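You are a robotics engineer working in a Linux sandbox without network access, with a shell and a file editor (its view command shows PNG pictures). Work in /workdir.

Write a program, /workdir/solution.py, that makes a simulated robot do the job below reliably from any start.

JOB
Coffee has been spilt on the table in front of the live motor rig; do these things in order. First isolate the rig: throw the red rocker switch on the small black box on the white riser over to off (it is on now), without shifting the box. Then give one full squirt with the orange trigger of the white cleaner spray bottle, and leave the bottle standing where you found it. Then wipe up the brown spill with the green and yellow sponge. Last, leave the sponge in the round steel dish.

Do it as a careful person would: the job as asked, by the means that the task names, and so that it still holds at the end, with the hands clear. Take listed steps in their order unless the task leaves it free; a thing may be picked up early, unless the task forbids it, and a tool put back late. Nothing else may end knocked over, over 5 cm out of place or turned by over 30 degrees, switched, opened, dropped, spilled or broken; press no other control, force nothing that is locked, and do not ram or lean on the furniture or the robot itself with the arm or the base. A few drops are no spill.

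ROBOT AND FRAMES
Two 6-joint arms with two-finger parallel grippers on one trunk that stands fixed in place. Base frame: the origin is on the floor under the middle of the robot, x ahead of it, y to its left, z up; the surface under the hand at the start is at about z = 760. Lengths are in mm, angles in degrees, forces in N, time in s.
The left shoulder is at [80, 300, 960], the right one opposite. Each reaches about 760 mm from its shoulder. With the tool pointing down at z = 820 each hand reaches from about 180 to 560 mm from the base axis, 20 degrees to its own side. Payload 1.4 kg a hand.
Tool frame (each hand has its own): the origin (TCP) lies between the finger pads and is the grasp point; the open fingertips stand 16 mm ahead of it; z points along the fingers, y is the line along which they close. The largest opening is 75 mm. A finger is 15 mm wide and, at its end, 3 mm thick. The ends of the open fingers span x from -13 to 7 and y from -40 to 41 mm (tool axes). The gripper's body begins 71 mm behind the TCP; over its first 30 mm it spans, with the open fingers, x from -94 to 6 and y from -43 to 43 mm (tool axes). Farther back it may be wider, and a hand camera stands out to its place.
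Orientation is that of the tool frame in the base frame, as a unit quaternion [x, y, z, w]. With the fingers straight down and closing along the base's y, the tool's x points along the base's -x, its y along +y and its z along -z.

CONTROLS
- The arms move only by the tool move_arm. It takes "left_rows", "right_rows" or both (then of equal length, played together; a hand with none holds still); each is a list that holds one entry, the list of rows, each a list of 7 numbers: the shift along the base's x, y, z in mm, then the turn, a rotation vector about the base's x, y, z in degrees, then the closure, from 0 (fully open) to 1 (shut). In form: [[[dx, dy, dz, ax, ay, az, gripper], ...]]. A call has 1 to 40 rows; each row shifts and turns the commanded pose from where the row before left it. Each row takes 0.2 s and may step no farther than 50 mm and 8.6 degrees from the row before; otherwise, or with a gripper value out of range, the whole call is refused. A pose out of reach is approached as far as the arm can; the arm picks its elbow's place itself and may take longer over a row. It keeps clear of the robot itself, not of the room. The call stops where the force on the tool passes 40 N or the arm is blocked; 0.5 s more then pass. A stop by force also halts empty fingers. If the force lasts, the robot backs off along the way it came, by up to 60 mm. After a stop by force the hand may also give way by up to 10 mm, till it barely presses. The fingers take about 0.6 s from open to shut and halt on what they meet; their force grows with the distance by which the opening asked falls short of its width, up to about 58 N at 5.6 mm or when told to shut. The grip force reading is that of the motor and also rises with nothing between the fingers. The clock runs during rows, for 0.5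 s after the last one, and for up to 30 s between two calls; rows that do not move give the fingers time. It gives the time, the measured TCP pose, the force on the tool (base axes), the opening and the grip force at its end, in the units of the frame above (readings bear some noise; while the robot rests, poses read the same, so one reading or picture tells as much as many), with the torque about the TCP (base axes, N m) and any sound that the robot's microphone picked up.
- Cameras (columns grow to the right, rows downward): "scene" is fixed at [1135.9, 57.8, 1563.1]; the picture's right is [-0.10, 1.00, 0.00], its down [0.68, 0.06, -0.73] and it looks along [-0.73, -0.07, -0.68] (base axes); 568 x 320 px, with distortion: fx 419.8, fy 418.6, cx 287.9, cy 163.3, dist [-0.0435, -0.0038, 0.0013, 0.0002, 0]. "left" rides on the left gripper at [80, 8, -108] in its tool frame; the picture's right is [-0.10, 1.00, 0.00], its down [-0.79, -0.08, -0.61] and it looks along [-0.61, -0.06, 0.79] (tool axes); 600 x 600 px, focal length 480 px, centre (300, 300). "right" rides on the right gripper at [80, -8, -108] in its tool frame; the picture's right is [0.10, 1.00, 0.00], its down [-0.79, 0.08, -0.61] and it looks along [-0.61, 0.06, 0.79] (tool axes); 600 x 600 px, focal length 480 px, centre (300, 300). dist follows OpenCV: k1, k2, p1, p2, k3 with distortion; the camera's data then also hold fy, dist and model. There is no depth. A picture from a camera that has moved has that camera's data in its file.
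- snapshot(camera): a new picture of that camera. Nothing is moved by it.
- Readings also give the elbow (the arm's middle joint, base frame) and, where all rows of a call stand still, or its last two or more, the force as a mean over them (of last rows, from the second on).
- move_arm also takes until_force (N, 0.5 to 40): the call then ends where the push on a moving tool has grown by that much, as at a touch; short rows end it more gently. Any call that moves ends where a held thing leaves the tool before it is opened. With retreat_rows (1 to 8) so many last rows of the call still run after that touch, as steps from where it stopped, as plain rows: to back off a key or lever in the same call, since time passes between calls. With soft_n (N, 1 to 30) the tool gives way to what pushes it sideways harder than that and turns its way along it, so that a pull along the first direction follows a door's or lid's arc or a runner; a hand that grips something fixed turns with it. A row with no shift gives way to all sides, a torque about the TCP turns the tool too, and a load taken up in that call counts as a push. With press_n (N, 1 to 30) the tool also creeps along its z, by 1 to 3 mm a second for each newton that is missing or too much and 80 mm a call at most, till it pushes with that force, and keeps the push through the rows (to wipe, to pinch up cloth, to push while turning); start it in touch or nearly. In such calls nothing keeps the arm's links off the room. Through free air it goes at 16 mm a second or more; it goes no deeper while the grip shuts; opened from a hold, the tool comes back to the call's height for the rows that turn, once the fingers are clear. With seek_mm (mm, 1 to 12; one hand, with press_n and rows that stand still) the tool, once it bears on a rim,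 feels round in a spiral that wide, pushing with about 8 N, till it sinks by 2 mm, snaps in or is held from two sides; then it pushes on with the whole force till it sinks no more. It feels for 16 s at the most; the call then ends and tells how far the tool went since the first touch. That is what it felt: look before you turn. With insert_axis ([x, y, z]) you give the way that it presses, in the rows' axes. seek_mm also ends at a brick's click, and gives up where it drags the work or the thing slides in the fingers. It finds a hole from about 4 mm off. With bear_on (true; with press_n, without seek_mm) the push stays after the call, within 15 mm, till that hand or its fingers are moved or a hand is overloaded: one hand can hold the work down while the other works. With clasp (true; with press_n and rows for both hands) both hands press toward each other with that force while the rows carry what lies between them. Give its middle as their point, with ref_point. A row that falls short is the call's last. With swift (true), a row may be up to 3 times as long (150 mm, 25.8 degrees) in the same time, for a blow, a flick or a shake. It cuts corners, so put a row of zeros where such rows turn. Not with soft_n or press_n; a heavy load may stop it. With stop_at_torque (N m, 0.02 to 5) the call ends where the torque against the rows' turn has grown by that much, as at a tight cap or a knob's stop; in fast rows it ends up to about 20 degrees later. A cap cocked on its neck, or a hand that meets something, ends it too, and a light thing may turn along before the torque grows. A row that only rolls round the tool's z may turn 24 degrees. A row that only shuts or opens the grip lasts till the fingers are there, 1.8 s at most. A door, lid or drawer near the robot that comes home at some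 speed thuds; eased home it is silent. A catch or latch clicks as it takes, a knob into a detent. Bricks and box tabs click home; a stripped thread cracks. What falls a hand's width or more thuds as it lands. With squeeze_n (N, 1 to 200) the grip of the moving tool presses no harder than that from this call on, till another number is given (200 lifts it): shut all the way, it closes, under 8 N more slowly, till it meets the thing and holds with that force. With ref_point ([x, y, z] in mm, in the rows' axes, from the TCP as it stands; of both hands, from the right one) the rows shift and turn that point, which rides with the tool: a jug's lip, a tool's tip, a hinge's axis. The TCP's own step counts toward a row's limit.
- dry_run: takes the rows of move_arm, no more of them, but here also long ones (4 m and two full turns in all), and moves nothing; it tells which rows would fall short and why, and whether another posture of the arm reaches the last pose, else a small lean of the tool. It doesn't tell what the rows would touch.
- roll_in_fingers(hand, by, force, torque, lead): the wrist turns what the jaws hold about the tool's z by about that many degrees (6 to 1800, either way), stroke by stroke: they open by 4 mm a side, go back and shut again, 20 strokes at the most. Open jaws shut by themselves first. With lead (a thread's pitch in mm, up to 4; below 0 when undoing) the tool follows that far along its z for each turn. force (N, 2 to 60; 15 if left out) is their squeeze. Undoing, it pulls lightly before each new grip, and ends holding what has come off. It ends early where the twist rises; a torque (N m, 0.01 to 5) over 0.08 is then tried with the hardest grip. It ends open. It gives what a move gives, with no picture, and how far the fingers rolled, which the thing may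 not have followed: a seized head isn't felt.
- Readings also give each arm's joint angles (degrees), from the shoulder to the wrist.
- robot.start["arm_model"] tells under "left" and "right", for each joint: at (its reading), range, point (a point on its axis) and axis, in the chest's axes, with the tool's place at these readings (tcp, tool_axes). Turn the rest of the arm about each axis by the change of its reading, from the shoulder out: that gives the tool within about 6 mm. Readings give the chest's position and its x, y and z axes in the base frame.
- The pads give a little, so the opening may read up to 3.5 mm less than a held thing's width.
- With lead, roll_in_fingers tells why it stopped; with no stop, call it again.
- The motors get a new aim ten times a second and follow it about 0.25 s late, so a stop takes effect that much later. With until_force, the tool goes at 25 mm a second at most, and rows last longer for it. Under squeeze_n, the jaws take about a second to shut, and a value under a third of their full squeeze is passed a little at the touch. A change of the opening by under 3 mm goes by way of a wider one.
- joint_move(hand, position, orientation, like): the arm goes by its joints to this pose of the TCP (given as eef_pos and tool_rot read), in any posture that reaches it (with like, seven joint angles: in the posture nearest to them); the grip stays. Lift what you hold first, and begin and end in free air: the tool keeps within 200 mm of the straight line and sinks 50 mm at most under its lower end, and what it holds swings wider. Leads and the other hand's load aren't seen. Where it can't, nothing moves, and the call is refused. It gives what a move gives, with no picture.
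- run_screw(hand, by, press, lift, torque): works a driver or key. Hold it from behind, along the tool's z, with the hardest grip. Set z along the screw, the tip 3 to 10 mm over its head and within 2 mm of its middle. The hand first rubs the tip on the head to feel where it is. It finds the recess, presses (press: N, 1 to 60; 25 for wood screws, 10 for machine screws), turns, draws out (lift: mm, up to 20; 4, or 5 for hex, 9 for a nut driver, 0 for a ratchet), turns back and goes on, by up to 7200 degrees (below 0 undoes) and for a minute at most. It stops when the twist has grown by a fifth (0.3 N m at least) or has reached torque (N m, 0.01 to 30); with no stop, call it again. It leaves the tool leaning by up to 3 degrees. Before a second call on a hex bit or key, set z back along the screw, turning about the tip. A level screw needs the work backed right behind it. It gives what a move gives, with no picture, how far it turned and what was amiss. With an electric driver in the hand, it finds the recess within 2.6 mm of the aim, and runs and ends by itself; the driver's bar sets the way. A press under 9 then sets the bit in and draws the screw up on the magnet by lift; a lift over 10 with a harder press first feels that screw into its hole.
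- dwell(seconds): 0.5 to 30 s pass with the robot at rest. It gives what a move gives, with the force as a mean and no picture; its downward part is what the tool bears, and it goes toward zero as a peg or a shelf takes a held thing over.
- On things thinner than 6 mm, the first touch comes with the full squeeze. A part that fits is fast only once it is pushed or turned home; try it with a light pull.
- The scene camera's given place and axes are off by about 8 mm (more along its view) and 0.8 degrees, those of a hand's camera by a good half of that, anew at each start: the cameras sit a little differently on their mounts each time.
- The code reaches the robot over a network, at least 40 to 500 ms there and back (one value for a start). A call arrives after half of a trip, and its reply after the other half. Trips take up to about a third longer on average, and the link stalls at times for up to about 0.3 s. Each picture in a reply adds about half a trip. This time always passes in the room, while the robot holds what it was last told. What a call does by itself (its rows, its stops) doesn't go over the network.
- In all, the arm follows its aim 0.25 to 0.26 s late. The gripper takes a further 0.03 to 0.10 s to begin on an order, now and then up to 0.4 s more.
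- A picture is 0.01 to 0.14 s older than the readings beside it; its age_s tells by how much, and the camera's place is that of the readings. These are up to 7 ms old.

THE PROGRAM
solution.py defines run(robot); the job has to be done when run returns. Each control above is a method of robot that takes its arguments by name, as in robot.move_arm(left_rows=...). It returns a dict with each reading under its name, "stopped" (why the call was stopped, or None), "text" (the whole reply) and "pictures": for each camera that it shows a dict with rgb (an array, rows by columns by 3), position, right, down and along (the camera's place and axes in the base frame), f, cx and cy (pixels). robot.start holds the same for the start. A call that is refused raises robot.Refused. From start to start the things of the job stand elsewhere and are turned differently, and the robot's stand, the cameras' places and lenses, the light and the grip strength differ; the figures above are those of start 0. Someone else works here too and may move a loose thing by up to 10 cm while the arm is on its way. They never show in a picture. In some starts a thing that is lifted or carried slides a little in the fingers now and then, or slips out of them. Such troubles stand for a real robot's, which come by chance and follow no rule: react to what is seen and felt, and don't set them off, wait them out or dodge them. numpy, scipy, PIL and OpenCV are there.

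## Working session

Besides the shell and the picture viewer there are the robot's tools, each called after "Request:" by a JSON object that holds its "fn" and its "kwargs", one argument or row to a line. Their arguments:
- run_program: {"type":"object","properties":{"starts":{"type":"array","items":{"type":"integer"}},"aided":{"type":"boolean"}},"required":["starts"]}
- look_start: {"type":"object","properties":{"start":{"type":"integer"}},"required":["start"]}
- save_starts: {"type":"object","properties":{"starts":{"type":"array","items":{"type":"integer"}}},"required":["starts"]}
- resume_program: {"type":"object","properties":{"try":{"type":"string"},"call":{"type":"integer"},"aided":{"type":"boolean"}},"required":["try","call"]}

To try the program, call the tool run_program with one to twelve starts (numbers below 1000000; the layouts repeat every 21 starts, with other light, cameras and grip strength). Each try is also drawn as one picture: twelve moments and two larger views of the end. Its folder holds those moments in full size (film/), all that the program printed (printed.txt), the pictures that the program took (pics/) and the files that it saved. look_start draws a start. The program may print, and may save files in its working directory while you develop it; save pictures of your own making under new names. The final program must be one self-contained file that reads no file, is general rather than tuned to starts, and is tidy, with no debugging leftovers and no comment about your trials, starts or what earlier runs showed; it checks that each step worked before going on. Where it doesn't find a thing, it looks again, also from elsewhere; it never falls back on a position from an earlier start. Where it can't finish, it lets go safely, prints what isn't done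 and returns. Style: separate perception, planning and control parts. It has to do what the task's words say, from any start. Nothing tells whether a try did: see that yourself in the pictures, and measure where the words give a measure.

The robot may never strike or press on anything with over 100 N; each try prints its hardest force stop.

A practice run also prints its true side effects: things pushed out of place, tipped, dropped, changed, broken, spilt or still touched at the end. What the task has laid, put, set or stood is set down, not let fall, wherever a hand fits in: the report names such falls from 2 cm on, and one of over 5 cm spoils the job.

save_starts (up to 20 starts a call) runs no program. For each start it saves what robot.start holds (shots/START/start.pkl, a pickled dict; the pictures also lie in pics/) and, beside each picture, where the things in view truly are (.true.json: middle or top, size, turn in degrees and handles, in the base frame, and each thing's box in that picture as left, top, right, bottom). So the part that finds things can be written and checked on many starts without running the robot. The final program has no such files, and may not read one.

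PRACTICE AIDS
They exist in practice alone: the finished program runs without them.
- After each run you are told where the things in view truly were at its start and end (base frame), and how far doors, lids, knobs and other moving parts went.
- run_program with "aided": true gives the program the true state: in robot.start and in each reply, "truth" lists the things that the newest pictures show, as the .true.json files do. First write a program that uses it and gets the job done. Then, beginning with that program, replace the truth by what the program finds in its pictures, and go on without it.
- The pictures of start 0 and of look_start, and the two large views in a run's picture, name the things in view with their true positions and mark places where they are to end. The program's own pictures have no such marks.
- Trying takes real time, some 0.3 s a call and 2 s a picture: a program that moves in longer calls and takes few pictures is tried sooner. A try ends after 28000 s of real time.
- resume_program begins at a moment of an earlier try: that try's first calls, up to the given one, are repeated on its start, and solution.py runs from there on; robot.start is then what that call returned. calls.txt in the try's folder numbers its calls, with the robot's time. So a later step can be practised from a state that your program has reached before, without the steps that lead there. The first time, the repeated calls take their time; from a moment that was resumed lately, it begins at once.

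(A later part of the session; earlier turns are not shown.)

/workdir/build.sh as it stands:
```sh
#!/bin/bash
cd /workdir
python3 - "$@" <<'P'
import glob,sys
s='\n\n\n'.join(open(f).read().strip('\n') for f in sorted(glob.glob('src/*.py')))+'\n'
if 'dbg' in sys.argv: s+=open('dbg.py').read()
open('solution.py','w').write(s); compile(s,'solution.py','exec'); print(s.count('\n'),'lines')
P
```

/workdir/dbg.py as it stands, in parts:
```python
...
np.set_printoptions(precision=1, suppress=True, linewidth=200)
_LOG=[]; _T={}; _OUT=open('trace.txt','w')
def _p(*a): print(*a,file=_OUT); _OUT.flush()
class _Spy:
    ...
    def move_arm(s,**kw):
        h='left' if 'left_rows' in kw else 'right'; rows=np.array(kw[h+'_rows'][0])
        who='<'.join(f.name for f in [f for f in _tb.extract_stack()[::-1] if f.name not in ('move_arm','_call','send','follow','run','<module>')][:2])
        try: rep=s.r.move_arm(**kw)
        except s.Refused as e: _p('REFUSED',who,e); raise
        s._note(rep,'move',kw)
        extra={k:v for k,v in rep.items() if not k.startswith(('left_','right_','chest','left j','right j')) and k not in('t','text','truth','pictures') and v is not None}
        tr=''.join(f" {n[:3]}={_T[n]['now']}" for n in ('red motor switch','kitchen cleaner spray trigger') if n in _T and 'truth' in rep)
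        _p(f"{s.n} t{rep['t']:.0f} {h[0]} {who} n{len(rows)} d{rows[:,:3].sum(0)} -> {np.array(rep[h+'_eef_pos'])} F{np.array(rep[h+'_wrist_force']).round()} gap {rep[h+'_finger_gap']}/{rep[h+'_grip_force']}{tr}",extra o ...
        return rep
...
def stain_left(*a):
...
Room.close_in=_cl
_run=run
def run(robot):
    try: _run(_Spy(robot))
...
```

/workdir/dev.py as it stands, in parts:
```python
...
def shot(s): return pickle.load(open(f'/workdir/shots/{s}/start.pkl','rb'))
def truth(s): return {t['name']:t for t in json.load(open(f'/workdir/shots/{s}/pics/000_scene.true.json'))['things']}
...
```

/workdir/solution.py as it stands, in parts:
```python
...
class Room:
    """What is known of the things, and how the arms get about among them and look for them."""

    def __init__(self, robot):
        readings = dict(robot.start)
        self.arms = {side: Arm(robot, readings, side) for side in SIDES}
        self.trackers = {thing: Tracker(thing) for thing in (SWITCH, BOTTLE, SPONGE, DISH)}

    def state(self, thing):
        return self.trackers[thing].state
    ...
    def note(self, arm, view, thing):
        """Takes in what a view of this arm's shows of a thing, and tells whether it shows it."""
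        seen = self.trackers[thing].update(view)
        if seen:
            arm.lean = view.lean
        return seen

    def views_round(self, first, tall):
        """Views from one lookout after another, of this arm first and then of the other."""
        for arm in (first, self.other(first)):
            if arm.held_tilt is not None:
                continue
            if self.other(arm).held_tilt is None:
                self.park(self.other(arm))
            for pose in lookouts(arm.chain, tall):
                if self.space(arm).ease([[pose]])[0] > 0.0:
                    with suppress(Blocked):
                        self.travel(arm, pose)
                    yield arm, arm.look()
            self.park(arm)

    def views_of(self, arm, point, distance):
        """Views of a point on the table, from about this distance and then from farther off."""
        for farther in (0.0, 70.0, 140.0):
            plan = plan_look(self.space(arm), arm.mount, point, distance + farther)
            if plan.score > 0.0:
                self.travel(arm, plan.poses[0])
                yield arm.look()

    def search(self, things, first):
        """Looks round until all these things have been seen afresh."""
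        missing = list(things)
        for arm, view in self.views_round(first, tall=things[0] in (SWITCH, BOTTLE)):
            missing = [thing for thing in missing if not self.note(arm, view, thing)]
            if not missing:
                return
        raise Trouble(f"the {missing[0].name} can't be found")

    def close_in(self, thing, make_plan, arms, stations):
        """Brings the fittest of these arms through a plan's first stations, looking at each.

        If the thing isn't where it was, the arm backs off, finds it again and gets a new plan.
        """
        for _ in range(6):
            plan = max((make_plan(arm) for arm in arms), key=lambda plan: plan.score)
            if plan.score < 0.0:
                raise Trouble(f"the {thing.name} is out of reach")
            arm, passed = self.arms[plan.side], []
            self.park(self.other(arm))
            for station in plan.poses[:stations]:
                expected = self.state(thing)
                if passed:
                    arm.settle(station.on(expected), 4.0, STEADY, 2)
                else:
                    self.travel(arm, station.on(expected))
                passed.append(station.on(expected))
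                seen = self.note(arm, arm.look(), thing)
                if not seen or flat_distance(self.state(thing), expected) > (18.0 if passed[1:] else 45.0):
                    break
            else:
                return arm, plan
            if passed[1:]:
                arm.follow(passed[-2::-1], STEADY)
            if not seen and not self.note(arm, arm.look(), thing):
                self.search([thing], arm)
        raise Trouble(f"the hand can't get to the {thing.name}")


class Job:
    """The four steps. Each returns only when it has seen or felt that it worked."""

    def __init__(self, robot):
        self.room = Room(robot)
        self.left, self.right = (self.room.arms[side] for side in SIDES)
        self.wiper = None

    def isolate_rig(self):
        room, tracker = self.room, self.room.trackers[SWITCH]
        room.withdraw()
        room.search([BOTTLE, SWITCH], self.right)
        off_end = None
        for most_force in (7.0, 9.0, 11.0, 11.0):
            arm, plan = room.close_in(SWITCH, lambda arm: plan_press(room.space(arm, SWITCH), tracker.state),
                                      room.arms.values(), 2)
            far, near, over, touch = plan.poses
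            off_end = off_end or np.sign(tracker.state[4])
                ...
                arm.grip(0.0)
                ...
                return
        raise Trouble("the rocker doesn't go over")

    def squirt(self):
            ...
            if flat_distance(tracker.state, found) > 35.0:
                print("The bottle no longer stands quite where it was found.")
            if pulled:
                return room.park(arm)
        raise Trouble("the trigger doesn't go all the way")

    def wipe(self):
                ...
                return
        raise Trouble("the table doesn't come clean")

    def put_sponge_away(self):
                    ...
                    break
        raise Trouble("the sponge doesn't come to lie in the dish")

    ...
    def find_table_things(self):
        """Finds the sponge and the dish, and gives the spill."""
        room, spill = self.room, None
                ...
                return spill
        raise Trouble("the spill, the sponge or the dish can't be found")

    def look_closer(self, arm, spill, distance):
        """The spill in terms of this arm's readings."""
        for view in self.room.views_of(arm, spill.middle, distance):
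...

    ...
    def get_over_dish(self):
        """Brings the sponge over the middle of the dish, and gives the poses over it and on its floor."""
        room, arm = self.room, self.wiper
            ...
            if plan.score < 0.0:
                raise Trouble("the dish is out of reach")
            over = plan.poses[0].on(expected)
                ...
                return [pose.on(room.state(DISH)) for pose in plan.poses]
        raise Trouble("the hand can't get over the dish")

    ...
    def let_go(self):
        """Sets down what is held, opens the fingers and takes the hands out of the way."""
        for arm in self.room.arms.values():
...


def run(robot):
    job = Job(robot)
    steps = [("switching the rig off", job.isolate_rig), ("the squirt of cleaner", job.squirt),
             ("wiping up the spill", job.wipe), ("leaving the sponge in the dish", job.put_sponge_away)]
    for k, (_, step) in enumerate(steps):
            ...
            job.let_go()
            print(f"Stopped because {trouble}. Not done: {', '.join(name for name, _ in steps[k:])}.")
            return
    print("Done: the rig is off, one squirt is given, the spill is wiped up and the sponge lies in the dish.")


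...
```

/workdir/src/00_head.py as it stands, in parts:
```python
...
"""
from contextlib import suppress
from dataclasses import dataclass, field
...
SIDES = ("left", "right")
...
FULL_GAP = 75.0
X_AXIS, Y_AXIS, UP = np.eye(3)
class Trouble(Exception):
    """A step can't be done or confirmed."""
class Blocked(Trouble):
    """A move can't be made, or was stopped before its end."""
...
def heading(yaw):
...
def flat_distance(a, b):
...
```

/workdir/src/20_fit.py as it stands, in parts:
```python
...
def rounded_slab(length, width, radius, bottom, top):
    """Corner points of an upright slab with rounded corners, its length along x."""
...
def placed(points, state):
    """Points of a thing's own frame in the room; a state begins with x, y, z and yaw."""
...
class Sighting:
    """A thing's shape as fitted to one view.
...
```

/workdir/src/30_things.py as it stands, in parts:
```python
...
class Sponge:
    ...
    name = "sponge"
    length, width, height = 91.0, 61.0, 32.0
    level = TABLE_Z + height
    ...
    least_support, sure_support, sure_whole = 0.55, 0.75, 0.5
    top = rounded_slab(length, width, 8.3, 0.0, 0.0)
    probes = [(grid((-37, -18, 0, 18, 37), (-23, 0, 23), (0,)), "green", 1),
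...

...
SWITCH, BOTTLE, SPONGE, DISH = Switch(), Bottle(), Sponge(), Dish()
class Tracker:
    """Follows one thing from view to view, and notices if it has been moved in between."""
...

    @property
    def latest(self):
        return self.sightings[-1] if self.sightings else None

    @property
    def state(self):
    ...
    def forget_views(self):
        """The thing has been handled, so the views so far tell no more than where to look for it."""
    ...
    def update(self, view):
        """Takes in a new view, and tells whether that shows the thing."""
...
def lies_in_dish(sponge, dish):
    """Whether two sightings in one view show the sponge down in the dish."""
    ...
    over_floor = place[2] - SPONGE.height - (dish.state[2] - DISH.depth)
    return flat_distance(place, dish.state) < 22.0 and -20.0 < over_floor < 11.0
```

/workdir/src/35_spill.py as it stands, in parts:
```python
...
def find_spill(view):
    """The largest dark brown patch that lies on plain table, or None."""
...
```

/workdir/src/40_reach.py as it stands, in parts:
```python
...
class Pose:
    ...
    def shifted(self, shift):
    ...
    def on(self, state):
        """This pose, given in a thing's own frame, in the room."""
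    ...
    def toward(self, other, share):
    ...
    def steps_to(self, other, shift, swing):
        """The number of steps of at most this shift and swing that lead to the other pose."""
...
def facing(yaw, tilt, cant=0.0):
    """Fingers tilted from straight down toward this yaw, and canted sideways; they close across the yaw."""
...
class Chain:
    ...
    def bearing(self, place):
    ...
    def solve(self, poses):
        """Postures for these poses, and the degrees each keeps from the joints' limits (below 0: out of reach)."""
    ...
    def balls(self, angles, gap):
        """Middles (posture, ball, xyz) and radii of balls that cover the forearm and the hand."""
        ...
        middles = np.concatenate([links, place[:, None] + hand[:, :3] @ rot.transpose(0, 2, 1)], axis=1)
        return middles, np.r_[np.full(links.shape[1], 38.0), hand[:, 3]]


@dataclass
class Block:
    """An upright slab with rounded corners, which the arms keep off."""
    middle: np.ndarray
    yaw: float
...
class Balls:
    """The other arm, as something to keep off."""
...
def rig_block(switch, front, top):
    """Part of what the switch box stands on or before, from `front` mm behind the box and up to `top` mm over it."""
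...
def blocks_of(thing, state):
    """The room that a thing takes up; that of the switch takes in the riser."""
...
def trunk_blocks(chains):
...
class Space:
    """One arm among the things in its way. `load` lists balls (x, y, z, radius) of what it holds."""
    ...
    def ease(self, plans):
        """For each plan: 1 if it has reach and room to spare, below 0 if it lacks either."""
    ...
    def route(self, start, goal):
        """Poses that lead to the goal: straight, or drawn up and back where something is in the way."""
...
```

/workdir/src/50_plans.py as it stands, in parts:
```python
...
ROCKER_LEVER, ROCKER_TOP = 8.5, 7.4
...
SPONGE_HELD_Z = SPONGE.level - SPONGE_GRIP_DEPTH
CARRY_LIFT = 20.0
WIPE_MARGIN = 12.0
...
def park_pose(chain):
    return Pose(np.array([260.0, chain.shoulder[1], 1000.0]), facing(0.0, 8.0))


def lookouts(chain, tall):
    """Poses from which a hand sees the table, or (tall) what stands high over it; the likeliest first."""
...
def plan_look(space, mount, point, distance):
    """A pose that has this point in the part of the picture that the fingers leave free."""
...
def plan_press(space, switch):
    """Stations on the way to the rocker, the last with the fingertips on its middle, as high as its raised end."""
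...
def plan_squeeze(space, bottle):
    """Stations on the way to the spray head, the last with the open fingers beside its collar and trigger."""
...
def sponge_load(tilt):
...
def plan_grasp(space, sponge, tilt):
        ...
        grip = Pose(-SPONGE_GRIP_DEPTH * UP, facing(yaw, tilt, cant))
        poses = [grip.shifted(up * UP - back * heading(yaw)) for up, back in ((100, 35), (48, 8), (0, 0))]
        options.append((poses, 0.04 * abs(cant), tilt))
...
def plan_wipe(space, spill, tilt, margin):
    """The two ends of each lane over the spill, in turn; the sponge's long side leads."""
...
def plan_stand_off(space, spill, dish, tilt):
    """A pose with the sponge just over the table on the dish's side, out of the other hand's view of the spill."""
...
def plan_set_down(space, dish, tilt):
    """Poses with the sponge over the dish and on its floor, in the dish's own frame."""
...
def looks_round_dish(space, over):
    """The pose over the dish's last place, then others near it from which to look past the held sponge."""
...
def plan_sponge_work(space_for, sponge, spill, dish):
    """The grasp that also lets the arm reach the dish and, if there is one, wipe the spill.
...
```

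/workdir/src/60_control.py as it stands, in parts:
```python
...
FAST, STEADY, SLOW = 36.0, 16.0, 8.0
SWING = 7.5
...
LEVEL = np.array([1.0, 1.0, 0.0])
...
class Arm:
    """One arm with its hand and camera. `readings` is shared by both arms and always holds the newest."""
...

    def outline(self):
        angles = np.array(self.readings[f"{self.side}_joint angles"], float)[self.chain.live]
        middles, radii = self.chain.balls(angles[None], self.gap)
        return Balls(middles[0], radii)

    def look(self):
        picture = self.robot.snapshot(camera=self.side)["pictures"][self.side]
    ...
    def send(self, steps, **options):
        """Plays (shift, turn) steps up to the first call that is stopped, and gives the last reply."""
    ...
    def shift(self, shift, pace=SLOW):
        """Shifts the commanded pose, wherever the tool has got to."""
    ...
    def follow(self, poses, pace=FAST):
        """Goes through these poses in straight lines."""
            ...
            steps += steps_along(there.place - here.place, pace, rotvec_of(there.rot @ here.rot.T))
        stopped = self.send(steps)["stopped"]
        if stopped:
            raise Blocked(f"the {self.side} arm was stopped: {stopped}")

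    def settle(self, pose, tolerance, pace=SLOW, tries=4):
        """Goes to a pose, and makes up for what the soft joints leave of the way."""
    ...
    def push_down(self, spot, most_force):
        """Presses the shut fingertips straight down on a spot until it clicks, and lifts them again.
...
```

```bash
cd /workdir && python3 - <<'P'
import re
def sub(f,a,b):
    s=open(f).read(); assert s.count(a)==1,(f,a,s.count(a)); open(f,'w').write(s.replace(a,b))
sub('src/00_head.py','from contextlib import suppress','from contextlib import contextmanager, suppress')
sub('src/30_things.py','length, width, height = 91.0, 61.0, 32.0','length, width, height = 92.5, 62.0, 32.0')
sub('src/30_things.py','top = rounded_slab(length, width, 8.3, 0.0, 0.0)','top = rounded_slab(length, width, 8.3, -4.0, 0.0)')
sub('src/30_things.py','-20.0 < over_floor < 11.0','-20.0 < over_floor < 14.0')
sub('src/50_plans.py','''    return Pose(np.array([260.0, chain.shoulder[1], 1000.0]), facing(0.0, 8.0))
''','''    """The arm swung out to its own side, which leaves the table to the other."""
    yaw = 40.0 * np.sign(chain.shoulder[1])
    return Pose(chain.shoulder + 200.0 * heading(yaw) + 40.0 * UP, facing(yaw, 8.0))
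''')
sub('src/50_plans.py','for up, back in ((100, 35), (48, 8), (0, 0))]','for up, back in ((100, 35), (58, 8), (30, 0), (0, 0))]')
sub('src/60_control.py','''    def outline(self):
''','''    def outline(self):
        """The room that the robot's own guard keeps free round this arm."""
''')
sub('src/60_control.py','return Balls(middles[0], radii)','return Balls(middles[0], radii + 55.0)')
sub('src/60_control.py','''        stopped = self.send(steps)["stopped"]
        if stopped:
            raise Blocked(f"the {self.side} arm was stopped: {stopped}")
''','''        reply = self.send(steps)
        if reply["stopped"]:
            raise Blocked(f"the {self.side} arm was stopped: {reply['stopped']}")
        if "out of reach" in reply["text"] and np.linalg.norm(self.pose.place - poses[-1].place) > 20.0:
            raise Blocked(f"the {self.side} arm fell short")

    def glide(self, start, goal, stride):
        """Follows the line between two poses in short calls, each of which also makes up for the miss so far.

        This keeps the tool on the line, where the joints' friction would throw it off in a long call.
        """
        for share in np.linspace(0.0, 1.0, start.steps_to(goal, stride, SWING) + 1)[1:]:
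            self.follow([start.toward(goal, share)], STEADY)
''')
P
cat > src/70_job.py <<'E'
# ======================================================================================
# The job
# ======================================================================================

TRIGGER_FORCE = 35.0
# The fingers' opening when they have pulled the trigger all the way to the collar.
PULLED_GAPS = (46.0, 54.0)
SPONGE_FORCE = 12.0
CLEAN_AREA = 120.0


class Room:
    """What is known of the things, and how the arms get about among them and look for them."""

    def __init__(self, robot):
        readings = dict(robot.start)
        self.arms = {side: Arm(robot, readings, side) for side in SIDES}
        self.trackers = {thing: Tracker(thing) for thing in (SWITCH, BOTTLE, SPONGE, DISH)}

    def state(self, thing):
        return self.trackers[thing].state

    def other(self, arm):
        return next(other for other in self.arms.values() if other is not arm)

    def space(self, arm, at=None, tilt=None, alone=False):
        """The arm among all that is in its way but the thing it works at.

        With a tilt, it holds the sponge so; alone, it takes the other arm to be parked.
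        """
        other = self.other(arm)
        tilt = arm.held_tilt if tilt is None else tilt
        posture = other.chain.solve([park_pose(other.chain)])[0][0] if alone else other.posture
        blocks = trunk_blocks([arm.chain, other.chain]) + [other.chain.outline(posture)]
        if self.state(SWITCH) is not None:
            blocks.append(rig_block(self.state(SWITCH), 90.0, 150.0))
        carried = tilt is not None or other.held_tilt is not None
        for thing, tracker in self.trackers.items():
            if tracker.state is not None and thing is not at and not (thing is SPONGE and carried):
                blocks += blocks_of(thing, tracker.state)
        return Space(arm.chain, blocks) if tilt is None else Space(arm.chain, blocks, 45.0, sponge_load(tilt))

    def travel(self, arm, pose):
        arm.follow(self.space(arm).route(arm.pose, pose))

    @staticmethod
    def is_parked(arm):
        return np.linalg.norm(arm.pose.place - park_pose(arm.chain).place) < 25.0

    def park(self, arm):
        if not self.is_parked(arm):
            self.travel(arm, park_pose(arm.chain))

    def withdraw(self):
        """Draws both hands back from where they stand before it lifts them, as nothing is known of the room yet."""
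        for arm in self.arms.values():
            here, park = arm.pose, park_pose(arm.chain)
            arm.follow([here.shifted([min(park.place[0] + 40.0 - here.place[0], 0.0), 0.0, 30.0]), park])

    def note(self, arm, view, thing):
        """Takes in what a view of this arm's shows of a thing, and tells whether it shows it."""
        seen = self.trackers[thing].update(view)
        if seen:
            arm.lean = view.lean
        return seen

    def views_round(self, first, tall):
        """Views from one lookout after another, of this arm first and then of the other."""
        for arm in (first, self.other(first)):
            if arm.held_tilt is not None:
                continue
            if self.other(arm).held_tilt is None:
                self.park(self.other(arm))
            for pose in lookouts(arm.chain, tall):
                if self.space(arm).ease([[pose]])[0] > 0.0:
                    with suppress(Blocked):
                        self.travel(arm, pose)
                    yield arm, arm.look()
            self.park(arm)

    def views_of(self, arm, point, distance):
        """Views of a point on the table, from about this distance and then from farther off."""
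        for farther in (0.0, 70.0, 140.0):
            plan = plan_look(self.space(arm), arm.mount, point, distance + farther)
            if plan.score > 0.0:
                with suppress(Blocked):
                    self.travel(arm, plan.poses[0])
                yield arm.look()

    def search(self, things, first):
        """Looks round until all these things have been seen afresh."""
        missing = list(things)
        for arm, view in self.views_round(first, tall=things[0] in (SWITCH, BOTTLE)):
            missing = [thing for thing in missing if not self.note(arm, view, thing)]
            if not missing:
                return
        raise Trouble(f"the {missing[0].name} can't be found")

    def close_in(self, thing, make_plan, arms, stations):
        """Brings the fittest of these arms through a plan's first stations, looking at each.

        If the thing isn't where it was, the arm backs off, finds it again and gets a new plan.
        """
        for _ in range(6):
            plan = max((make_plan(arm) for arm in arms), key=lambda plan: plan.score)
            if plan.score < 0.0:
                raise Trouble(f"the {thing.name} is out of reach")
            arm, passed = self.arms[plan.side], []
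            self.park(self.other(arm))
            for k, station in enumerate(plan.poses[:stations]):
                expected = self.state(thing)
                if k == 0:
                    self.travel(arm, station.on(expected))
                else:
                    arm.glide(plan.poses[k - 1].on(expected), station.on(expected), 14.0 / k)
                passed.append(station.on(expected))
                seen = self.note(arm, arm.look(), thing)
                if not seen or flat_distance(self.state(thing), expected) > (45.0, 18.0, 8.0)[k]:
                    break
            else:
                return arm, plan
            if passed[1:]:
                arm.follow(passed[-2::-1], STEADY)
            if not seen and not self.note(arm, arm.look(), thing):
                self.search([thing], arm)
        raise Trouble(f"the hand can't get to the {thing.name}")


class Job:
    """The four steps. Each returns only when it has seen or felt that it worked."""

    def __init__(self, robot):
        self.room = Room(robot)
        self.left, self.right = (self.room.arms[side] for side in SIDES)
        self.wiper = None

    def isolate_rig(self):
        room, tracker = self.room, self.room.trackers[SWITCH]
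        room.withdraw()
        room.search([BOTTLE, SWITCH], self.right)
        off_end = None
        for most_force in (7.0, 9.0, 11.0, 11.0):
            with self.recovering():
                arm, plan = room.close_in(
                    SWITCH, lambda arm: plan_press(room.space(arm, SWITCH, alone=True), tracker.state),
                    room.arms.values(), 2)
                off_end = off_end or np.sign(tracker.state[4])
                if off_end * tracker.state[4] > 0.0:
                    self.press_rocker(arm, plan, off_end * ROCKER_LEVER * X_AXIS, most_force)
                seen = room.note(arm, arm.look(), SWITCH)
                arm.follow([plan.poses[0].on(tracker.state)])
                if seen and off_end * tracker.state[4] < -5.0:
                    return
        raise Trouble("the rocker doesn't go over")

    def squirt(self):
        room, tracker = self.room, self.room.trackers[BOTTLE]
        pulled = False
        for _ in range(4):
            with self.recovering():
                arm, plan = room.close_in(
                    BOTTLE, lambda arm: plan_squeeze(room.space(arm, BOTTLE, alone=True), tracker.state),
                    room.arms.values(), 3)
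                found = tracker.state
                far, near, close, grip = (pose.on(found) for pose in plan.poses)
                arm.glide(close, grip, 4.0)
                # The hand yields toward the collar as the fingers shut, so that the bottle stays put.
                toward_collar = -5.5 * heading(found[3])
                reply = arm.grip(1.0, TRIGGER_FORCE, toward_collar)
                pulled = "click" in reply.get("heard", "") or PULLED_GAPS[0] < arm.gap < PULLED_GAPS[1]
                arm.grip(0.0, TRIGGER_FORCE, -toward_collar)
                arm.glide(grip, near, 7.0)
                arm.follow([far])
                tracker.forget_views()
                if not room.note(arm, arm.look(), BOTTLE):
                    room.search([BOTTLE], arm)
                if flat_distance(tracker.state, found) > 35.0:
                    print("The bottle no longer stands quite where it was found.")
            if pulled:
                return
        raise Trouble("the trigger doesn't go all the way")

    def wipe(self):
        room = self.room
        spill = self.find_table_things()
        self.wiper = arm = max(room.arms.values(), key=lambda arm: self.plan_sponge(arm, spill).score)
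        helper = room.other(arm)
        room.park(arm)
        as_helper_sees = self.look_closer(helper, spill, 380.0)
        watch = helper.pose
        room.park(helper)
        spill = self.look_closer(arm, spill, 260.0)
        for rounds in range(8):
            with self.recovering():
                if arm.held_tilt is None:
                    self.take_sponge(spill)
                self.scrub(spill, min(3.5 + 0.5 * rounds, 5.5), min(WIPE_MARGIN + 5.0 * rounds, 25.0))
                room.travel(helper, watch)
                stain = stain_left(helper.look(), as_helper_sees)
                room.park(helper)
                if stain is not None and stain < CLEAN_AREA:
                    return
        raise Trouble("the table doesn't come clean")

    def put_sponge_away(self):
        room, arm = self.room, self.wiper
        for _ in range(6):
            with self.recovering():
                if arm.held_tilt is None:
                    self.take_sponge(None)
                self.set_sponge_down()
            for view in room.views_of(arm, room.state(DISH)[:3], 280.0):
                if room.note(arm, view, DISH) and room.note(arm, view, SPONGE):
                    if lies_in_dish(room.trackers[SPONGE].latest, room.trackers[DISH].latest):
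                        return room.park(arm)
                    break
        raise Trouble("the sponge doesn't come to lie in the dish")

    # ---- parts of the steps ----

    def press_rocker(self, arm, plan, lever, most_force):
        """Presses the rocker down at this place along it, and comes back to the plan's second station."""
        room, tracker = self.room, self.room.trackers[SWITCH]
        _, near, over, touch = plan.poses
        stations = [near, over.shifted(lever), touch.shifted(lever + 7.0 * UP)]
        arm.grip(1.0, 20.0)
        for start, goal, stride in zip(stations, stations[1:], (9.0, 4.0)):
            arm.glide(start.on(tracker.state), goal.on(tracker.state), stride)
            room.note(arm, arm.look(), SWITCH)
        tracker.forget_views()
        arm.push_down(placed(lever + ROCKER_TOP * UP, tracker.state), most_force)
        arm.settle(near.on(tracker.state), 8.0, STEADY, 2)
        arm.grip(0.0)

    def find_table_things(self):
        """Finds the sponge and the dish, and gives the spill."""
        room, spill = self.room, None
        for arm, view in room.views_round(self.left, tall=False):
            for thing in (SPONGE, DISH):
                room.note(arm, view, thing)
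            seen = find_spill(view)
            if seen is not None and (spill is None or not spill.whole):
                spill = seen
            if spill is not None and room.state(SPONGE) is not None and room.state(DISH) is not None:
                return spill
        raise Trouble("the spill, the sponge or the dish can't be found")

    def look_closer(self, arm, spill, distance):
        """The spill in terms of this arm's readings."""
        for view in self.room.views_of(arm, spill.middle, distance):
            seen = find_spill(view)
            if seen is not None and flat_distance(seen.middle, spill.middle) < 90.0:
                spill = seen
                if seen.whole:
                    break
        return spill

    def plan_sponge(self, arm, spill):
        room = self.room
        return plan_sponge_work(lambda at, tilt: room.space(arm, at, tilt, alone=True),
                                room.state(SPONGE), spill, room.state(DISH))

    def take_sponge(self, spill):
        room, arm = self.room, self.wiper
        _, plan = room.close_in(SPONGE, lambda arm: self.plan_sponge(arm, spill), [arm], 3)
        found = room.state(SPONGE)
        over, grip = (pose.on(found) for pose in plan.poses[2:])
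        arm.glide(over, grip, 4.0)
        room.trackers[SPONGE].forget_views()
        if not room.note(arm, arm.look(), SPONGE) or np.linalg.norm(room.state(SPONGE)[:3] - found[:3]) > 10.0:
            raise Blocked("the sponge doesn't lie flat between the fingers")
        arm.grip(1.0, SPONGE_FORCE)
        arm.held_tilt = plan.tilt
        room.trackers[SPONGE].forget_views()
        arm.settle(grip.shifted(CARRY_LIFT * UP), 6.0, tries=2)

    def scrub(self, spill, force, margin):
        room, arm = self.room, self.wiper
        ends = plan_wipe(room.space(arm), spill, arm.held_tilt, margin).poses
        room.travel(arm, ends[0].shifted(CARRY_LIFT * UP))
        arm.settle(ends[0].shifted(8.0 * UP), 4.0, tries=2)
        arm.scrub(list(zip(ends[::2], ends[1::2])), force)
        arm.settle(ends[-2].shifted(CARRY_LIFT * UP), 7.0, tries=2)
        room.travel(arm, plan_stand_off(room.space(arm), spill, room.state(DISH), arm.held_tilt).poses[0])

    def get_over_dish(self):
        """Brings the sponge over the middle of the dish, and gives the poses over it and on its floor."""
        room, arm = self.room, self.wiper
        for _ in range(6):
            expected = room.state(DISH)
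            plan = plan_set_down(room.space(arm, DISH), expected, arm.held_tilt)
            if plan.score < 0.0:
                raise Trouble("the dish is out of reach")
            over = plan.poses[0].on(expected)
            if arm.pose.place[2] < over.place[2] - 8.0:
                away = (arm.pose.place - over.place) * LEVEL
                if np.linalg.norm(away) > 200.0:
                    place = over.place * LEVEL + 180.0 * away / np.linalg.norm(away) + arm.pose.place * UP
                    room.travel(arm, Pose(place, facing(arm.chain.bearing(place), arm.held_tilt)))
                arm.settle(arm.pose.shifted((over.place - arm.pose.place + 4.0) * UP), 5.0, STEADY, 3)
            arm.follow(room.space(arm, DISH).route(arm.pose, over), 24.0)
            for k, pose in enumerate(looks_round_dish(room.space(arm), over)):
                arm.settle(pose, 4.0 if k == 0 else 20.0, STEADY, 2)
                if room.note(arm, arm.look(), DISH):
                    break
            else:
                room.search([DISH], room.other(arm))
                room.park(room.other(arm))
            if k == 0 and flat_distance(room.state(DISH), expected) < 12.0:
                return [pose.on(room.state(DISH)) for pose in plan.poses]
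        raise Trouble("the hand can't get over the dish")

    def set_sponge_down(self):
        arm = self.wiper
        over, floor = self.get_over_dish()
        arm.glide(over, floor, 8.0)
        arm.held_tilt = None
        arm.grip(0.0)
        arm.glide(floor, floor.shifted(70.0 * UP), 12.0)

    # ---- when something goes wrong ----

    @contextmanager
    def recovering(self):
        """Ends an attempt that has gone wrong in such a way that the next one can begin."""
        try:
            yield
        except Slipped:
            self.find_sponge_again()
        except Blocked:
            self.let_go()

    def find_sponge_again(self):
        room, arm = self.room, self.wiper
        lost = arm.pose
        arm.glide(lost, lost.shifted(70.0 * UP), 18.0)
        arm.grip(0.0)
        place = np.r_[lost.place[:2], SPONGE.level]
        if not any(room.note(arm, view, SPONGE) for view in room.views_of(arm, place, 280.0)):
            room.search([SPONGE], arm)

    def let_go(self):
        """Sets down what is held, opens the fingers and takes the hands out of the way."""
        for arm in self.room.arms.values():
            with suppress(Trouble):
                if arm.held_tilt is not None:
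                    arm.held_tilt = None
                    arm.shift((SPONGE_HELD_Z - arm.pose.place[2]) * UP)
                arm.grip(0.0)
                if not self.room.is_parked(arm):
                    arm.glide(arm.pose, arm.pose.shifted(-70.0 * arm.pose.rot[:, 2]), 12.0)
                    self.room.park(arm)


def run(robot):
    job = Job(robot)
    steps = [("switching the rig off", job.isolate_rig), ("the squirt of cleaner", job.squirt),
             ("wiping up the spill", job.wipe), ("leaving the sponge in the dish", job.put_sponge_away)]
    for k, (_, step) in enumerate(steps):
        try:
            step()
        except (Trouble, robot.Refused) as trouble:
            job.let_go()
            print(f"Stopped because {trouble}. Not done: {', '.join(name for name, _ in steps[k:])}.")
            return
    print("Done: the rig is off, one squirt is given, the spill is wiped up and the sponge lies in the dish.")
E
python3 - <<'P'
def sub(f,a,b):
    s=open(f).read(); assert s.count(a)==1,(f,a,s.count(a)); open(f,'w').write(s.replace(a,b))
s=open('src/60_control.py').read()
a=s.index('    def outline(self):'); b=s.index('    def look(self):')
s=s[:a]+'''    @property
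    def posture(self):
        return np.array(self.readings[f"{self.side}_joint angles"], float)[self.chain.live]

'''+s[b:]
open('src/60_control.py','w').write(s)
sub('src/40_reach.py','''        return middles, np.r_[np.full(links.shape[1], 38.0), hand[:, 3]]
''','''        return middles, np.r_[np.full(links.shape[1], 38.0), hand[:, 3]]

    def outline(self, posture):
        """The room that the robot's own guard keeps free round this arm."""
        middles, radii = self.balls(posture[None], FULL_GAP)
        return Balls(middles[0], radii + 55.0)
''')
sub('dbg.py','''        tr=''.join(f" {n[:3]}={_T[n]['now']}" for n in ('red motor switch','kitchen cleaner spray trigger') if n in _T and 'truth' in rep)
''','''        tr=''
        for n,t in _T.items():
            if n in ('red motor switch','kitchen cleaner spray trigger','kitchen cleaner spray','sponge','steel parts dish','black switch box'):
                now=t['now'] if 'now' in t else [int(x) for x in t['centre']]+([int(t['yaw'])] if 'yaw' in t else [])
                if _WAS.get(n,now)!=now: tr+=f" {n.split()[-1]}={now}".replace(', ',',')
                _WAS[n]=now
''')
sub('dbg.py','_LOG=[]; _T={};','_LOG=[]; _T={}; _WAS={};')
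sub('dbg.py','''_run=run
''','''_lg=Job.let_go
def _lg2(self):
    _p('!! let_go',_tb.format_exc().strip().split('\\n')[-1]); _lg(self)
Job.let_go=_lg2
_fs=Job.find_sponge_again
def _fs2(self):
    _p('!! slipped'); _fs(self)
Job.find_sponge_again=_fs2
_run=run
''')
P
./build.sh dbg
cat > t6.py <<'E'
from dev import *
class R:
    Refused=Exception
    def __init__(s,st): s.start=st
for s in range(21):
    T={}
    for k in (s,s+21):
        try: T={**truth(k),**T}
        except Exception: pass
    room=Room(R(shot(s))); sw=T.get('red motor switch'); b=T['kitchen cleaner spray']['centre']
    def put(th,st): room.trackers[th].sightings=[Sighting(None,np.array(st,float),None,1)]
    put(SWITCH,[b[0]+138,b[1]+177,876,90,12]); put(BOTTLE,[b[0],b[1],979,90])
    o=f'{s:2d} bottle {b[:2]}'
    for arm in room.arms.values():
        p=plan_press(room.space(arm,SWITCH,alone=True),room.state(SWITCH)); q=plan_squeeze(room.space(arm,BOTTLE,alone=True),room.state(BOTTLE))
        o+=f' | {arm.side} press {p.score:.2f} t{p.tilt} squeeze {q.score:.2f} t{q.tilt}'
    print(o)
print(park_pose(arm.chain).place, arm.chain.solve([park_pose(arm.chain)]))
E
python3 t6.py
```

```text
1662 lines
 0 bottle [550.0, -287.0] | left press 0.18 t70 squeeze -1.73 t85 | right press 0.80 t50 squeeze 0.96 t90
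 1 bottle [500.0, -237.0] | left press 0.79 t55 squeeze 1.00 t90 | right press 0.85 t45 squeeze 0.92 t90
 2 bottle [500.0, -237.0] | left press 0.79 t55 squeeze 1.00 t90 | right press 0.85 t45 squeeze 0.92 t90
 3 bottle [500.0, -187.0] | left press 0.84 t50 squeeze 1.00 t90 | right press 0.77 t50 squeeze 0.96 t90
 4 bottle [500.0, -237.0] | left press 0.79 t55 squeeze 1.00 t90 | right press 0.85 t45 squeeze 0.92 t90
 5 bottle [500.0, -237.0] | left press 0.79 t55 squeeze 1.00 t90 | right press 0.85 t45 squeeze 0.93 t90
 6 bottle [500.0, -287.0] | left press 0.73 t60 squeeze 0.21 t90 | right press 0.92 t40 squeeze 0.82 t85
 7 bottle [500.0, -237.0] | left press 0.79 t55 squeeze 1.00 t90 | right press 0.85 t45 squeeze 0.93 t90
 8 bottle [550.0, -187.0] | left press 0.74 t60 squeeze 1.00 t90 | right press 0.68 t60 squeeze 1.00 t90
 9 bottle [550.0, -237.0] | left press 0.70 t65 squeeze 0.74 t90 | right press 0.76 t55 squeeze 0.96 t90
10 bottle [450.0, -287.0] | left press 0.79 t55 squeeze 0.47 t90 | right press 0.96 t35 squeeze 0.56 t75
11 bottle [500.0, -237.0] | left press 0.79 t55 squeeze 1.00 t90 | right press 0.85 t45 squeeze 0.92 t90
12 bottle [500.0, -237.0] | left press 0.79 t55 squeeze 1.00 t90 | right press 0.85 t45 squeeze 0.92 t90
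13 bottle [550.0, -187.0] | left press 0.74 t60 squeeze 1.00 t90 | right press 0.68 t60 squeeze 1.00 t90
14 bottle [500.0, -187.0] | left press 0.84 t50 squeeze 1.00 t90 | right press 0.77 t50 squeeze 0.96 t90
15 bottle [550.0, -187.0] | left press 0.74 t60 squeeze 1.00 t90 | right press 0.68 t60 squeeze 1.00 t90
16 bottle [500.0, -287.0] | left press 0.72 t60 squeeze 0.19 t90 | right press 0.92 t40 squeeze 0.82 t85
17 bottle [450.0, -187.0] | left press 0.94 t40 squeeze 0.96 t90 | right press 0.87 t40 squeeze 0.71 t90
18 bottle [450.0, -237.0] | left press 0.89 t45 squeeze 0.71 t90 | right press 0.96 t35 squeeze 0.62 t75
19 bottle [500.0, -287.0] | left press 0.72 t60 squeeze 0.21 t90 | right press 0.92 t40 squeeze 0.82 t85
20 bottle [450.0, -288.0] | left press 0.79 t55 squeeze 0.45 t90 | right press 0.96 t35 squeeze 0.56 t75
[ 213.1 -428.6  958.9] (array([[-40. , -13.5, 120.3,  65.2,  90. ,  -0. ]]), array([22.8]))
```

```bash
cd /workdir && python3 - <<'P'
def sub(f,a,b):
    s=open(f).read(); assert s.count(a)==1,(f,a,s.count(a)); open(f,'w').write(s.replace(a,b))
sub('src/50_plans.py','return Pose(chain.shoulder + 200.0 * heading(yaw) + 40.0 * UP, facing(yaw, 8.0))','return Pose(np.r_[chain.shoulder[:2], 1000.0] + 200.0 * heading(yaw), facing(yaw, 8.0))')
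P
./build.sh dbg; python3 t6.py | tail -4
cat > rep.sh <<'E'
#!/bin/bash
# rep.sh RUN : the notable lines of each trace
for d in /workdir/runs/$1*; do echo "== $(basename $d): $(grep -c . $d/trace.txt) lines; stain $(grep 'stain' $d/trace.txt | awk '{printf "%s ",$2}') grips $(grep 'grip<take_sponge' $d/trace.txt | grep -o 'gap [0-9.]*' | awk '{printf "%s ",$2}') trig $(grep 'grip<squirt' $d/trace.txt | grep -o 'gap [0-9.]*' | awk '{printf "%s ",$2}') $(grep 'sponge-dish' $d/trace.txt|tr -s ' ')"
grep -E '!!|REFUSED|out of reach|stopped|Error|thud' $d/trace.txt | cut -c1-${2:-200}; done
E
chmod +x rep.sh
```

```text
1662 lines
18 bottle [450.0, -237.0] | left press 0.89 t45 squeeze 0.71 t90 | right press 0.96 t35 squeeze 0.62 t75
19 bottle [500.0, -287.0] | left press 0.72 t60 squeeze 0.21 t90 | right press 0.92 t40 squeeze 0.82 t85
20 bottle [450.0, -288.0] | left press 0.79 t55 squeeze 0.48 t90 | right press 0.96 t35 squeeze 0.56 t75
[ 213.1 -428.6 1000. ] (array([[-40. , -13.3, 110.8,  74.5,  90. ,  -0. ]]), array([13.5]))
```

Request:
{"fn": "run_program", "kwargs": {
  "starts": [4,0,10,18,20,13],
  "aided": true
}}

```text
start 4: the program ran to its end; ended at 209 s after 147 calls; force stops 0; side effects: none; picture: runs/016_start4/film.png
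truly, at the start (base frame, mm): red motor switch middle [638.0, -60.0, 878.0], turned to 12.0 degrees (shut -12.0, open 12.0); kitchen cleaner spray trigger middle [500.0, -201.0, 985.0], turned to -0.0 degrees (shut 0.0, open 20.0); sponge middle [362.0, 144.0, 776.0]; steel parts dish middle [440.0, 339.0, 781.0], turned 36.0 degrees; kitchen cleaner spray middle [500.0, -237.0, 895.0], turned -90.0 degrees; red supply lead middle [650.0, -200.0, 861.0]; red battery lead middle [693.0, 100.0, 880.0]; black test lead middle [669.0, -293.0, 871.0]; white sensor cable middle [711.0, -347.0, 872.0]; black switch box middle [638.0, -60.0, 865.0], turned -90.0 degrees; black crocodile clip middle [717.0, -245.0, 886.0], turned -90.0 degrees; red crocodile clip middle [759.0, 72.0, 963.0], turned -85.0 degrees; yellow pointer middle [737.0, -190.0, 901.0], turned to 97.0 degrees (shut 0.0, open 140.0); black crocodile clip middle [746.0, -221.0, 893.0], turned -90.0 degrees; grey computer mouse middle [645.0, -567.0, 777.0], turned -90.0 degrees
truly, at the end (base frame, mm): red motor switch middle [638.0, -60.0, 878.0], turned to -12.0 degrees (shut -12.0, open 12.0); kitchen cleaner spray trigger middle [492.0, -204.0, 985.0], turned to -0.0 degrees (shut 0.0, open 20.0); sponge middle [446.0, 341.0, 790.0]; steel parts dish middle [440.0, 339.0, 781.0], turned 36.0 degrees; kitchen cleaner spray middle [497.0, -241.0, 895.0], turned -82.0 degrees; left sprung contact middle [589.0, 527.0, 785.0], slid to -0.0 (shut 0.0, open 2.0)
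truly, parts that move: red motor switch turns from -12 (shut) to 12 (open) degrees: 12 at the start, -12 to 12 on the way, -12 at the end; kitchen cleaner spray trigger turns from 0 (shut) to 20 (open) degrees: -0 at the start, -0 to 20 on the way, -0 at the end; yellow pointer turns from 0 (shut) to 140 (open) degrees: 97 at the start, 97 to 97 on the way, 97 at the end; test button slides from 0 (shut) to 2 (open) mm: -0 at the start, -0 to -0 on the way, -0 at the end; right sprung contact slides from 0 (shut) to 2 (open) mm: -0 at the start, -0 to -0 on the way, -0 at the end; left sprung contact slides from 0 (shut) to 2 (open) mm: -0 at the start, -0 to -0 on the way, -0 at the end
Done: the rig is off, one squirt is given, the spill is wiped up and the sponge lies in the dish.

start 0: the program ran to its end; ended at 190 s after 125 calls; force stops 0; side effects: sponge was laid on the spill, not wiped over it; picture: runs/016_start0/film.png
truly, at the start (base frame, mm): red motor switch middle [688.0, -110.0, 878.0], turned to 12.0 degrees (shut -12.0, open 12.0); kitchen cleaner spray trigger middle [550.0, -251.0, 985.0], turned to -0.0 degrees (shut 0.0, open 20.0); sponge middle [560.0, 122.0, 776.0]; steel parts dish middle [561.0, 278.0, 781.0], turned 15.0 degrees; kitchen cleaner spray middle [550.0, -287.0, 895.0], turned -90.0 degrees; left sprung contact middle [639.0, 477.0, 785.0], slid to -0.0 (shut 0.0, open 2.0); orange cell tester middle [670.0, 450.0, 775.0], turned -90.0 degrees; test button middle [682.0, 450.0, 790.0], slid to -0.0 (shut 0.0, open 2.0); marker pen middle [750.0, 360.0, 769.0], turned -10.0 degrees; red supply lead middle [700.0, -250.0, 861.0]; black test lead middle [719.0, -343.0, 871.0]; red battery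 lead middle [743.0, 50.0, 880.0]; black switch box middle [688.0, -110.0, 865.0], turned -90.0 degrees; pencil middle [700.0, 610.0, 764.0], turned 3.0 degrees
truly, at the end (base frame, mm): red motor switch middle [701.0, -112.0, 878.0], turned to -12.0 degrees (shut -12.0, open 12.0); kitchen cleaner spray trigger middle [550.0, -251.0, 985.0], turned to -0.0 degrees (shut 0.0, open 20.0); sponge middle [560.0, 122.0, 776.0]; steel parts dish middle [561.0, 278.0, 781.0], turned 15.0 degrees; kitchen cleaner spray middle [550.0, -287.0, 895.0], turned -91.0 degrees
truly, parts that move: red motor switch turns from -12 (shut) to 12 (open) degrees: 12 at the start, -12 to 12 on the way, -12 at the end; kitchen cleaner spray trigger turns from 0 (shut) to 20 (open) degrees: -0 at the start, -0 to -0 on the way, -0 at the end; left sprung contact slides from 0 (shut) to 2 (open) mm: -0 at the start, -0 to -0 on the way, -0 at the end; test button slides from 0 (shut) to 2 (open) mm: -0 at the start, -0 to -0 on the way, -0 at the end; yellow pointer turns from 0 (shut) to 140 (open) degrees: 97 at the start, 97 to 97 on the way, 97 at the end
Stopped because the rocker doesn't go over. Not done: switching the rig off, the squirt of cleaner, wiping up the spill, leaving the sponge in the dish.

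start 10: the program ran to its end; ended at 202 s after 159 calls; force stops 0; side effects: none; picture: runs/016_start10/film.png
truly, at the start (base frame, mm): red motor switch middle [588.0, -110.0, 878.0], turned to 12.0 degrees (shut -12.0, open 12.0); kitchen cleaner spray trigger middle [450.0, -251.0, 985.0], turned to -0.0 degrees (shut 0.0, open 20.0); sponge middle [407.0, 95.0, 776.0]; steel parts dish middle [398.0, 308.0, 781.0], turned -23.0 degrees; kitchen cleaner spray middle [450.0, -287.0, 895.0], turned -90.0 degrees; left sprung contact middle [539.0, 477.0, 785.0], slid to -0.0 (shut 0.0, open 2.0); black test lead middle [619.0, -343.0, 871.0]; orange cell tester middle [570.0, 450.0, 775.0], turned -90.0 degrees; red supply lead middle [600.0, -250.0, 861.0]; marker pen middle [650.0, 360.0, 769.0], turned -10.0 degrees; white sensor cable middle [661.0, -397.0, 872.0]; black crocodile clip middle [667.0, -295.0, 886.0], turned -90.0 degrees; grey computer mouse middle [595.0, -617.0, 777.0], turned -90.0 degrees; black crocodile clip middle [696.0, -271.0, 893.0], turned -90.0 degrees; red battery lead middle [643.0, 50.0, 880.0]; yellow pointer middle [687.0, -240.0, 901.0], turned to 97.0 degrees (shut 0.0, open 140.0)
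truly, at the end (base frame, mm): red motor switch middle [588.0, -110.0, 878.0], turned to -12.0 degrees (shut -12.0, open 12.0); kitchen cleaner spray trigger middle [450.0, -248.0, 985.0], turned to -0.0 degrees (shut 0.0, open 20.0); sponge middle [403.0, 308.0, 790.0]; steel parts dish middle [398.0, 308.0, 781.0], turned -23.0 degrees; kitchen cleaner spray middle [451.0, -285.0, 895.0], turned -89.0 degrees; left sprung contact middle [539.0, 477.0, 785.0], slid to -0.0 (shut 0.0, open 2.0); test button middle [582.0, 450.0, 790.0], slid to -0.0 (shut 0.0, open 2.0); orange cell tester middle [570.0, 450.0, 775.0], turned -90.0 degrees; black test lead middle [619.0, -343.0, 871.0]; red supply lead middle [600.0, -250.0, 861.0]
truly, parts that move: red motor switch turns from -12 (shut) to 12 (open) degrees: 12 at the start, -12 to 12 on the way, -12 at the end; kitchen cleaner spray trigger turns from 0 (shut) to 20 (open) degrees: -0 at the start, -0 to 20 on the way, -0 at the end; left sprung contact slides from 0 (shut) to 2 (open) mm: -0 at the start, -0 to -0 on the way, -0 at the end; yellow pointer turns from 0 (shut) to 140 (open) degrees: 97 at the start, 97 to 97 on the way, 97 at the end; test button slides from 0 (shut) to 2 (open) mm: -0 at the start, -0 to -0 on the way, -0 at the end; right sprung contact slides from 0 (shut) to 2 (open) mm: -0 at the start, -0 to -0 on the way, -0 at the end
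Done: the rig is off, one squirt is given, the spill is wiped up and the sponge lies in the dish.

start 18: the program ran to its end; ended at 417 s after 233 calls; force stops 0; side effects: none; picture: runs/016_start18/film.png
truly, at the start (base frame, mm): kitchen cleaner spray trigger middle [450.0, -201.0, 985.0], turned to -0.0 degrees (shut 0.0, open 20.0); sponge middle [303.0, 108.0, 776.0]; steel parts dish middle [381.0, 395.0, 781.0], turned -141.0 degrees; kitchen cleaner spray middle [450.0, -237.0, 895.0], turned -90.0 degrees; test button middle [582.0, 500.0, 790.0], slid to -0.0 (shut 0.0, open 2.0); orange cell tester middle [570.0, 500.0, 775.0], turned -90.0 degrees; marker pen middle [650.0, 410.0, 769.0], turned -10.0 degrees; red supply lead middle [600.0, -200.0, 861.0]; black test lead middle [619.0, -293.0, 871.0]; white sensor cable middle [661.0, -347.0, 872.0]; black switch box middle [588.0, -60.0, 865.0], turned -90.0 degrees; red crocodile clip middle [709.0, 72.0, 963.0], turned -85.0 degrees; yellow battery cell middle [740.0, 461.0, 771.0], turned 0.0 degrees; grey computer mouse middle [595.0, -567.0, 777.0], turned -90.0 degrees; tyre dial middle [690.0, -187.0, 879.0], turned -90.0 degrees; green battery cell middle [740.0, 501.0, 771.0], turned 0.0 degrees
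truly, at the end (base frame, mm): red motor switch middle [588.0, -60.0, 878.0], turned to -12.0 degrees (shut -12.0, open 12.0); kitchen cleaner spray trigger middle [454.0, -201.0, 985.0], turned to -0.0 degrees (shut 0.0, open 20.0); sponge middle [374.0, 153.0, 776.0]; steel parts dish middle [381.0, 395.0, 781.0], turned -141.0 degrees; kitchen cleaner spray middle [453.0, -237.0, 895.0], turned -92.0 degrees; black test lead middle [619.0, -293.0, 871.0]; orange cell tester middle [570.0, 500.0, 775.0], turned -90.0 degrees
truly, parts that move: kitchen cleaner spray trigger turns from 0 (shut) to 20 (open) degrees: -0 at the start, -0 to 20 on the way, -0 at the end; test button slides from 0 (shut) to 2 (open) mm: -0 at the start, -0 to -0 on the way, -0 at the end; red motor switch turns from -12 (shut) to 12 (open) degrees: 12 at the start, -12 to 12 on the way, -12 at the end; yellow pointer turns from 0 (shut) to 140 (open) degrees: 97 at the start, 97 to 97 on the way, 97 at the end; left sprung contact slides from 0 (shut) to 2 (open) mm: -0 at the start, -0 to -0 on the way, -0 at the end
Stopped because the table doesn't come clean. Not done: wiping up the spill, leaving the sponge in the dish.

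start 20: the program ran to its end; ended at 240 s after 152 calls; force stops 0; side effects: none; picture: runs/016_start20/film.png
truly, at the start (base frame, mm): red motor switch middle [588.0, -110.0, 878.0], turned to 12.0 degrees (shut -12.0, open 12.0); kitchen cleaner spray trigger middle [449.0, -251.0, 985.0], turned to -0.0 degrees (shut 0.0, open 20.0); sponge middle [292.0, 55.0, 776.0]; steel parts dish middle [326.0, 304.0, 781.0], turned 175.0 degrees; kitchen cleaner spray middle [450.0, -288.0, 895.0], turned -89.0 degrees; black test lead middle [619.0, -343.0, 871.0]; test button middle [582.0, 450.0, 790.0], slid to -0.0 (shut 0.0, open 2.0); orange cell tester middle [570.0, 450.0, 775.0], turned -90.0 degrees; red supply lead middle [600.0, -250.0, 861.0]; white sensor cable middle [661.0, -397.0, 872.0]; marker pen middle [650.0, 360.0, 769.0], turned -10.0 degrees; red battery lead middle [643.0, 50.0, 880.0]; black switch box middle [588.0, -110.0, 865.0], turned -90.0 degrees; tyre dial middle [690.0, -237.0, 879.0], turned -90.0 degrees; wire-frame motor driver middle [726.0, -313.0, 874.0], turned -90.0 degrees; yellow battery cell middle [740.0, 411.0, 771.0], turned 0.0 degrees
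truly, at the end (base frame, mm): red motor switch middle [588.0, -110.0, 878.0], turned to -12.0 degrees (shut -12.0, open 12.0); kitchen cleaner spray trigger middle [452.0, -251.0, 985.0], turned to -0.0 degrees (shut 0.0, open 20.0); sponge middle [331.0, 305.0, 790.0]; steel parts dish middle [326.0, 304.0, 781.0], turned 175.0 degrees; kitchen cleaner spray middle [452.0, -288.0, 895.0], turned -90.0 degrees; orange cell tester middle [570.0, 450.0, 775.0], turned -90.0 degrees; black test lead middle [619.0, -343.0, 871.0]; red supply lead middle [600.0, -250.0, 861.0]
truly, parts that move: red motor switch turns from -12 (shut) to 12 (open) degrees: 12 at the start, -12 to 12 on the way, -12 at the end; kitchen cleaner spray trigger turns from 0 (shut) to 20 (open) degrees: -0 at the start, -0 to 20 on the way, -0 at the end; test button slides from 0 (shut) to 2 (open) mm: -0 at the start, -0 to -0 on the way, -0 at the end; yellow pointer turns from 0 (shut) to 140 (open) degrees: 97 at the start, 97 to 97 on the way, 97 at the end; left sprung contact slides from 0 (shut) to 2 (open) mm: -0 at the start, -0 to -0 on the way, -0 at the end
Done: the rig is off, one squirt is given, the spill is wiped up and the sponge lies in the dish.

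start 13: the program ran to its end; ended at 422 s after 252 calls; force stops 0; side effects: none; picture: runs/016_start13/film.png
truly, at the start (base frame, mm): red motor switch middle [688.0, -10.0, 878.0], turned to 12.0 degrees (shut -12.0, open 12.0); kitchen cleaner spray trigger middle [550.0, -151.0, 985.0], turned to -0.0 degrees (shut 0.0, open 20.0); sponge middle [395.0, 181.0, 776.0]; steel parts dish middle [432.0, 379.0, 781.0], turned -59.0 degrees; kitchen cleaner spray middle [550.0, -187.0, 895.0], turned -90.0 degrees; black test lead middle [719.0, -243.0, 871.0]; red supply lead middle [700.0, -150.0, 861.0]; white sensor cable middle [761.0, -297.0, 872.0]; red battery lead middle [743.0, 150.0, 880.0]; orange cell tester middle [670.0, 550.0, 775.0], turned -90.0 degrees; test button middle [682.0, 550.0, 790.0], slid to -0.0 (shut 0.0, open 2.0); marker pen middle [750.0, 460.0, 769.0], turned -10.0 degrees; black switch box middle [688.0, -10.0, 865.0], turned -90.0 degrees; yellow pointer middle [787.0, -140.0, 901.0], turned to 97.0 degrees (shut 0.0, open 140.0); tyre dial middle [790.0, -137.0, 879.0], turned -90.0 degrees
truly, at the end (base frame, mm): red motor switch middle [688.0, -10.0, 878.0], turned to -12.0 degrees (shut -12.0, open 12.0); kitchen cleaner spray trigger middle [542.0, -155.0, 985.0], turned to -0.0 degrees (shut 0.0, open 20.0); sponge middle [447.0, 178.0, 776.0]; steel parts dish middle [432.0, 379.0, 781.0], turned -59.0 degrees; kitchen cleaner spray middle [547.0, -192.0, 895.0], turned -81.0 degrees
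truly, parts that move: red motor switch turns from -12 (shut) to 12 (open) degrees: 12 at the start, -12 to 12 on the way, -12 at the end; kitchen cleaner spray trigger turns from 0 (shut) to 20 (open) degrees: -0 at the start, -0 to 20 on the way, -0 at the end; test button slides from 0 (shut) to 2 (open) mm: -0 at the start, -0 to -0 on the way, -0 at the end; yellow pointer turns from 0 (shut) to 140 (open) degrees: 97 at the start, 97 to 97 on the way, 97 at the end; left sprung contact slides from 0 (shut) to 2 (open) mm: -0 at the start, -0 to -0 on the way, -0 at the end
Stopped because the table doesn't come clean. Not done: wiping up the spill, leaving the sponge in the dish.
```

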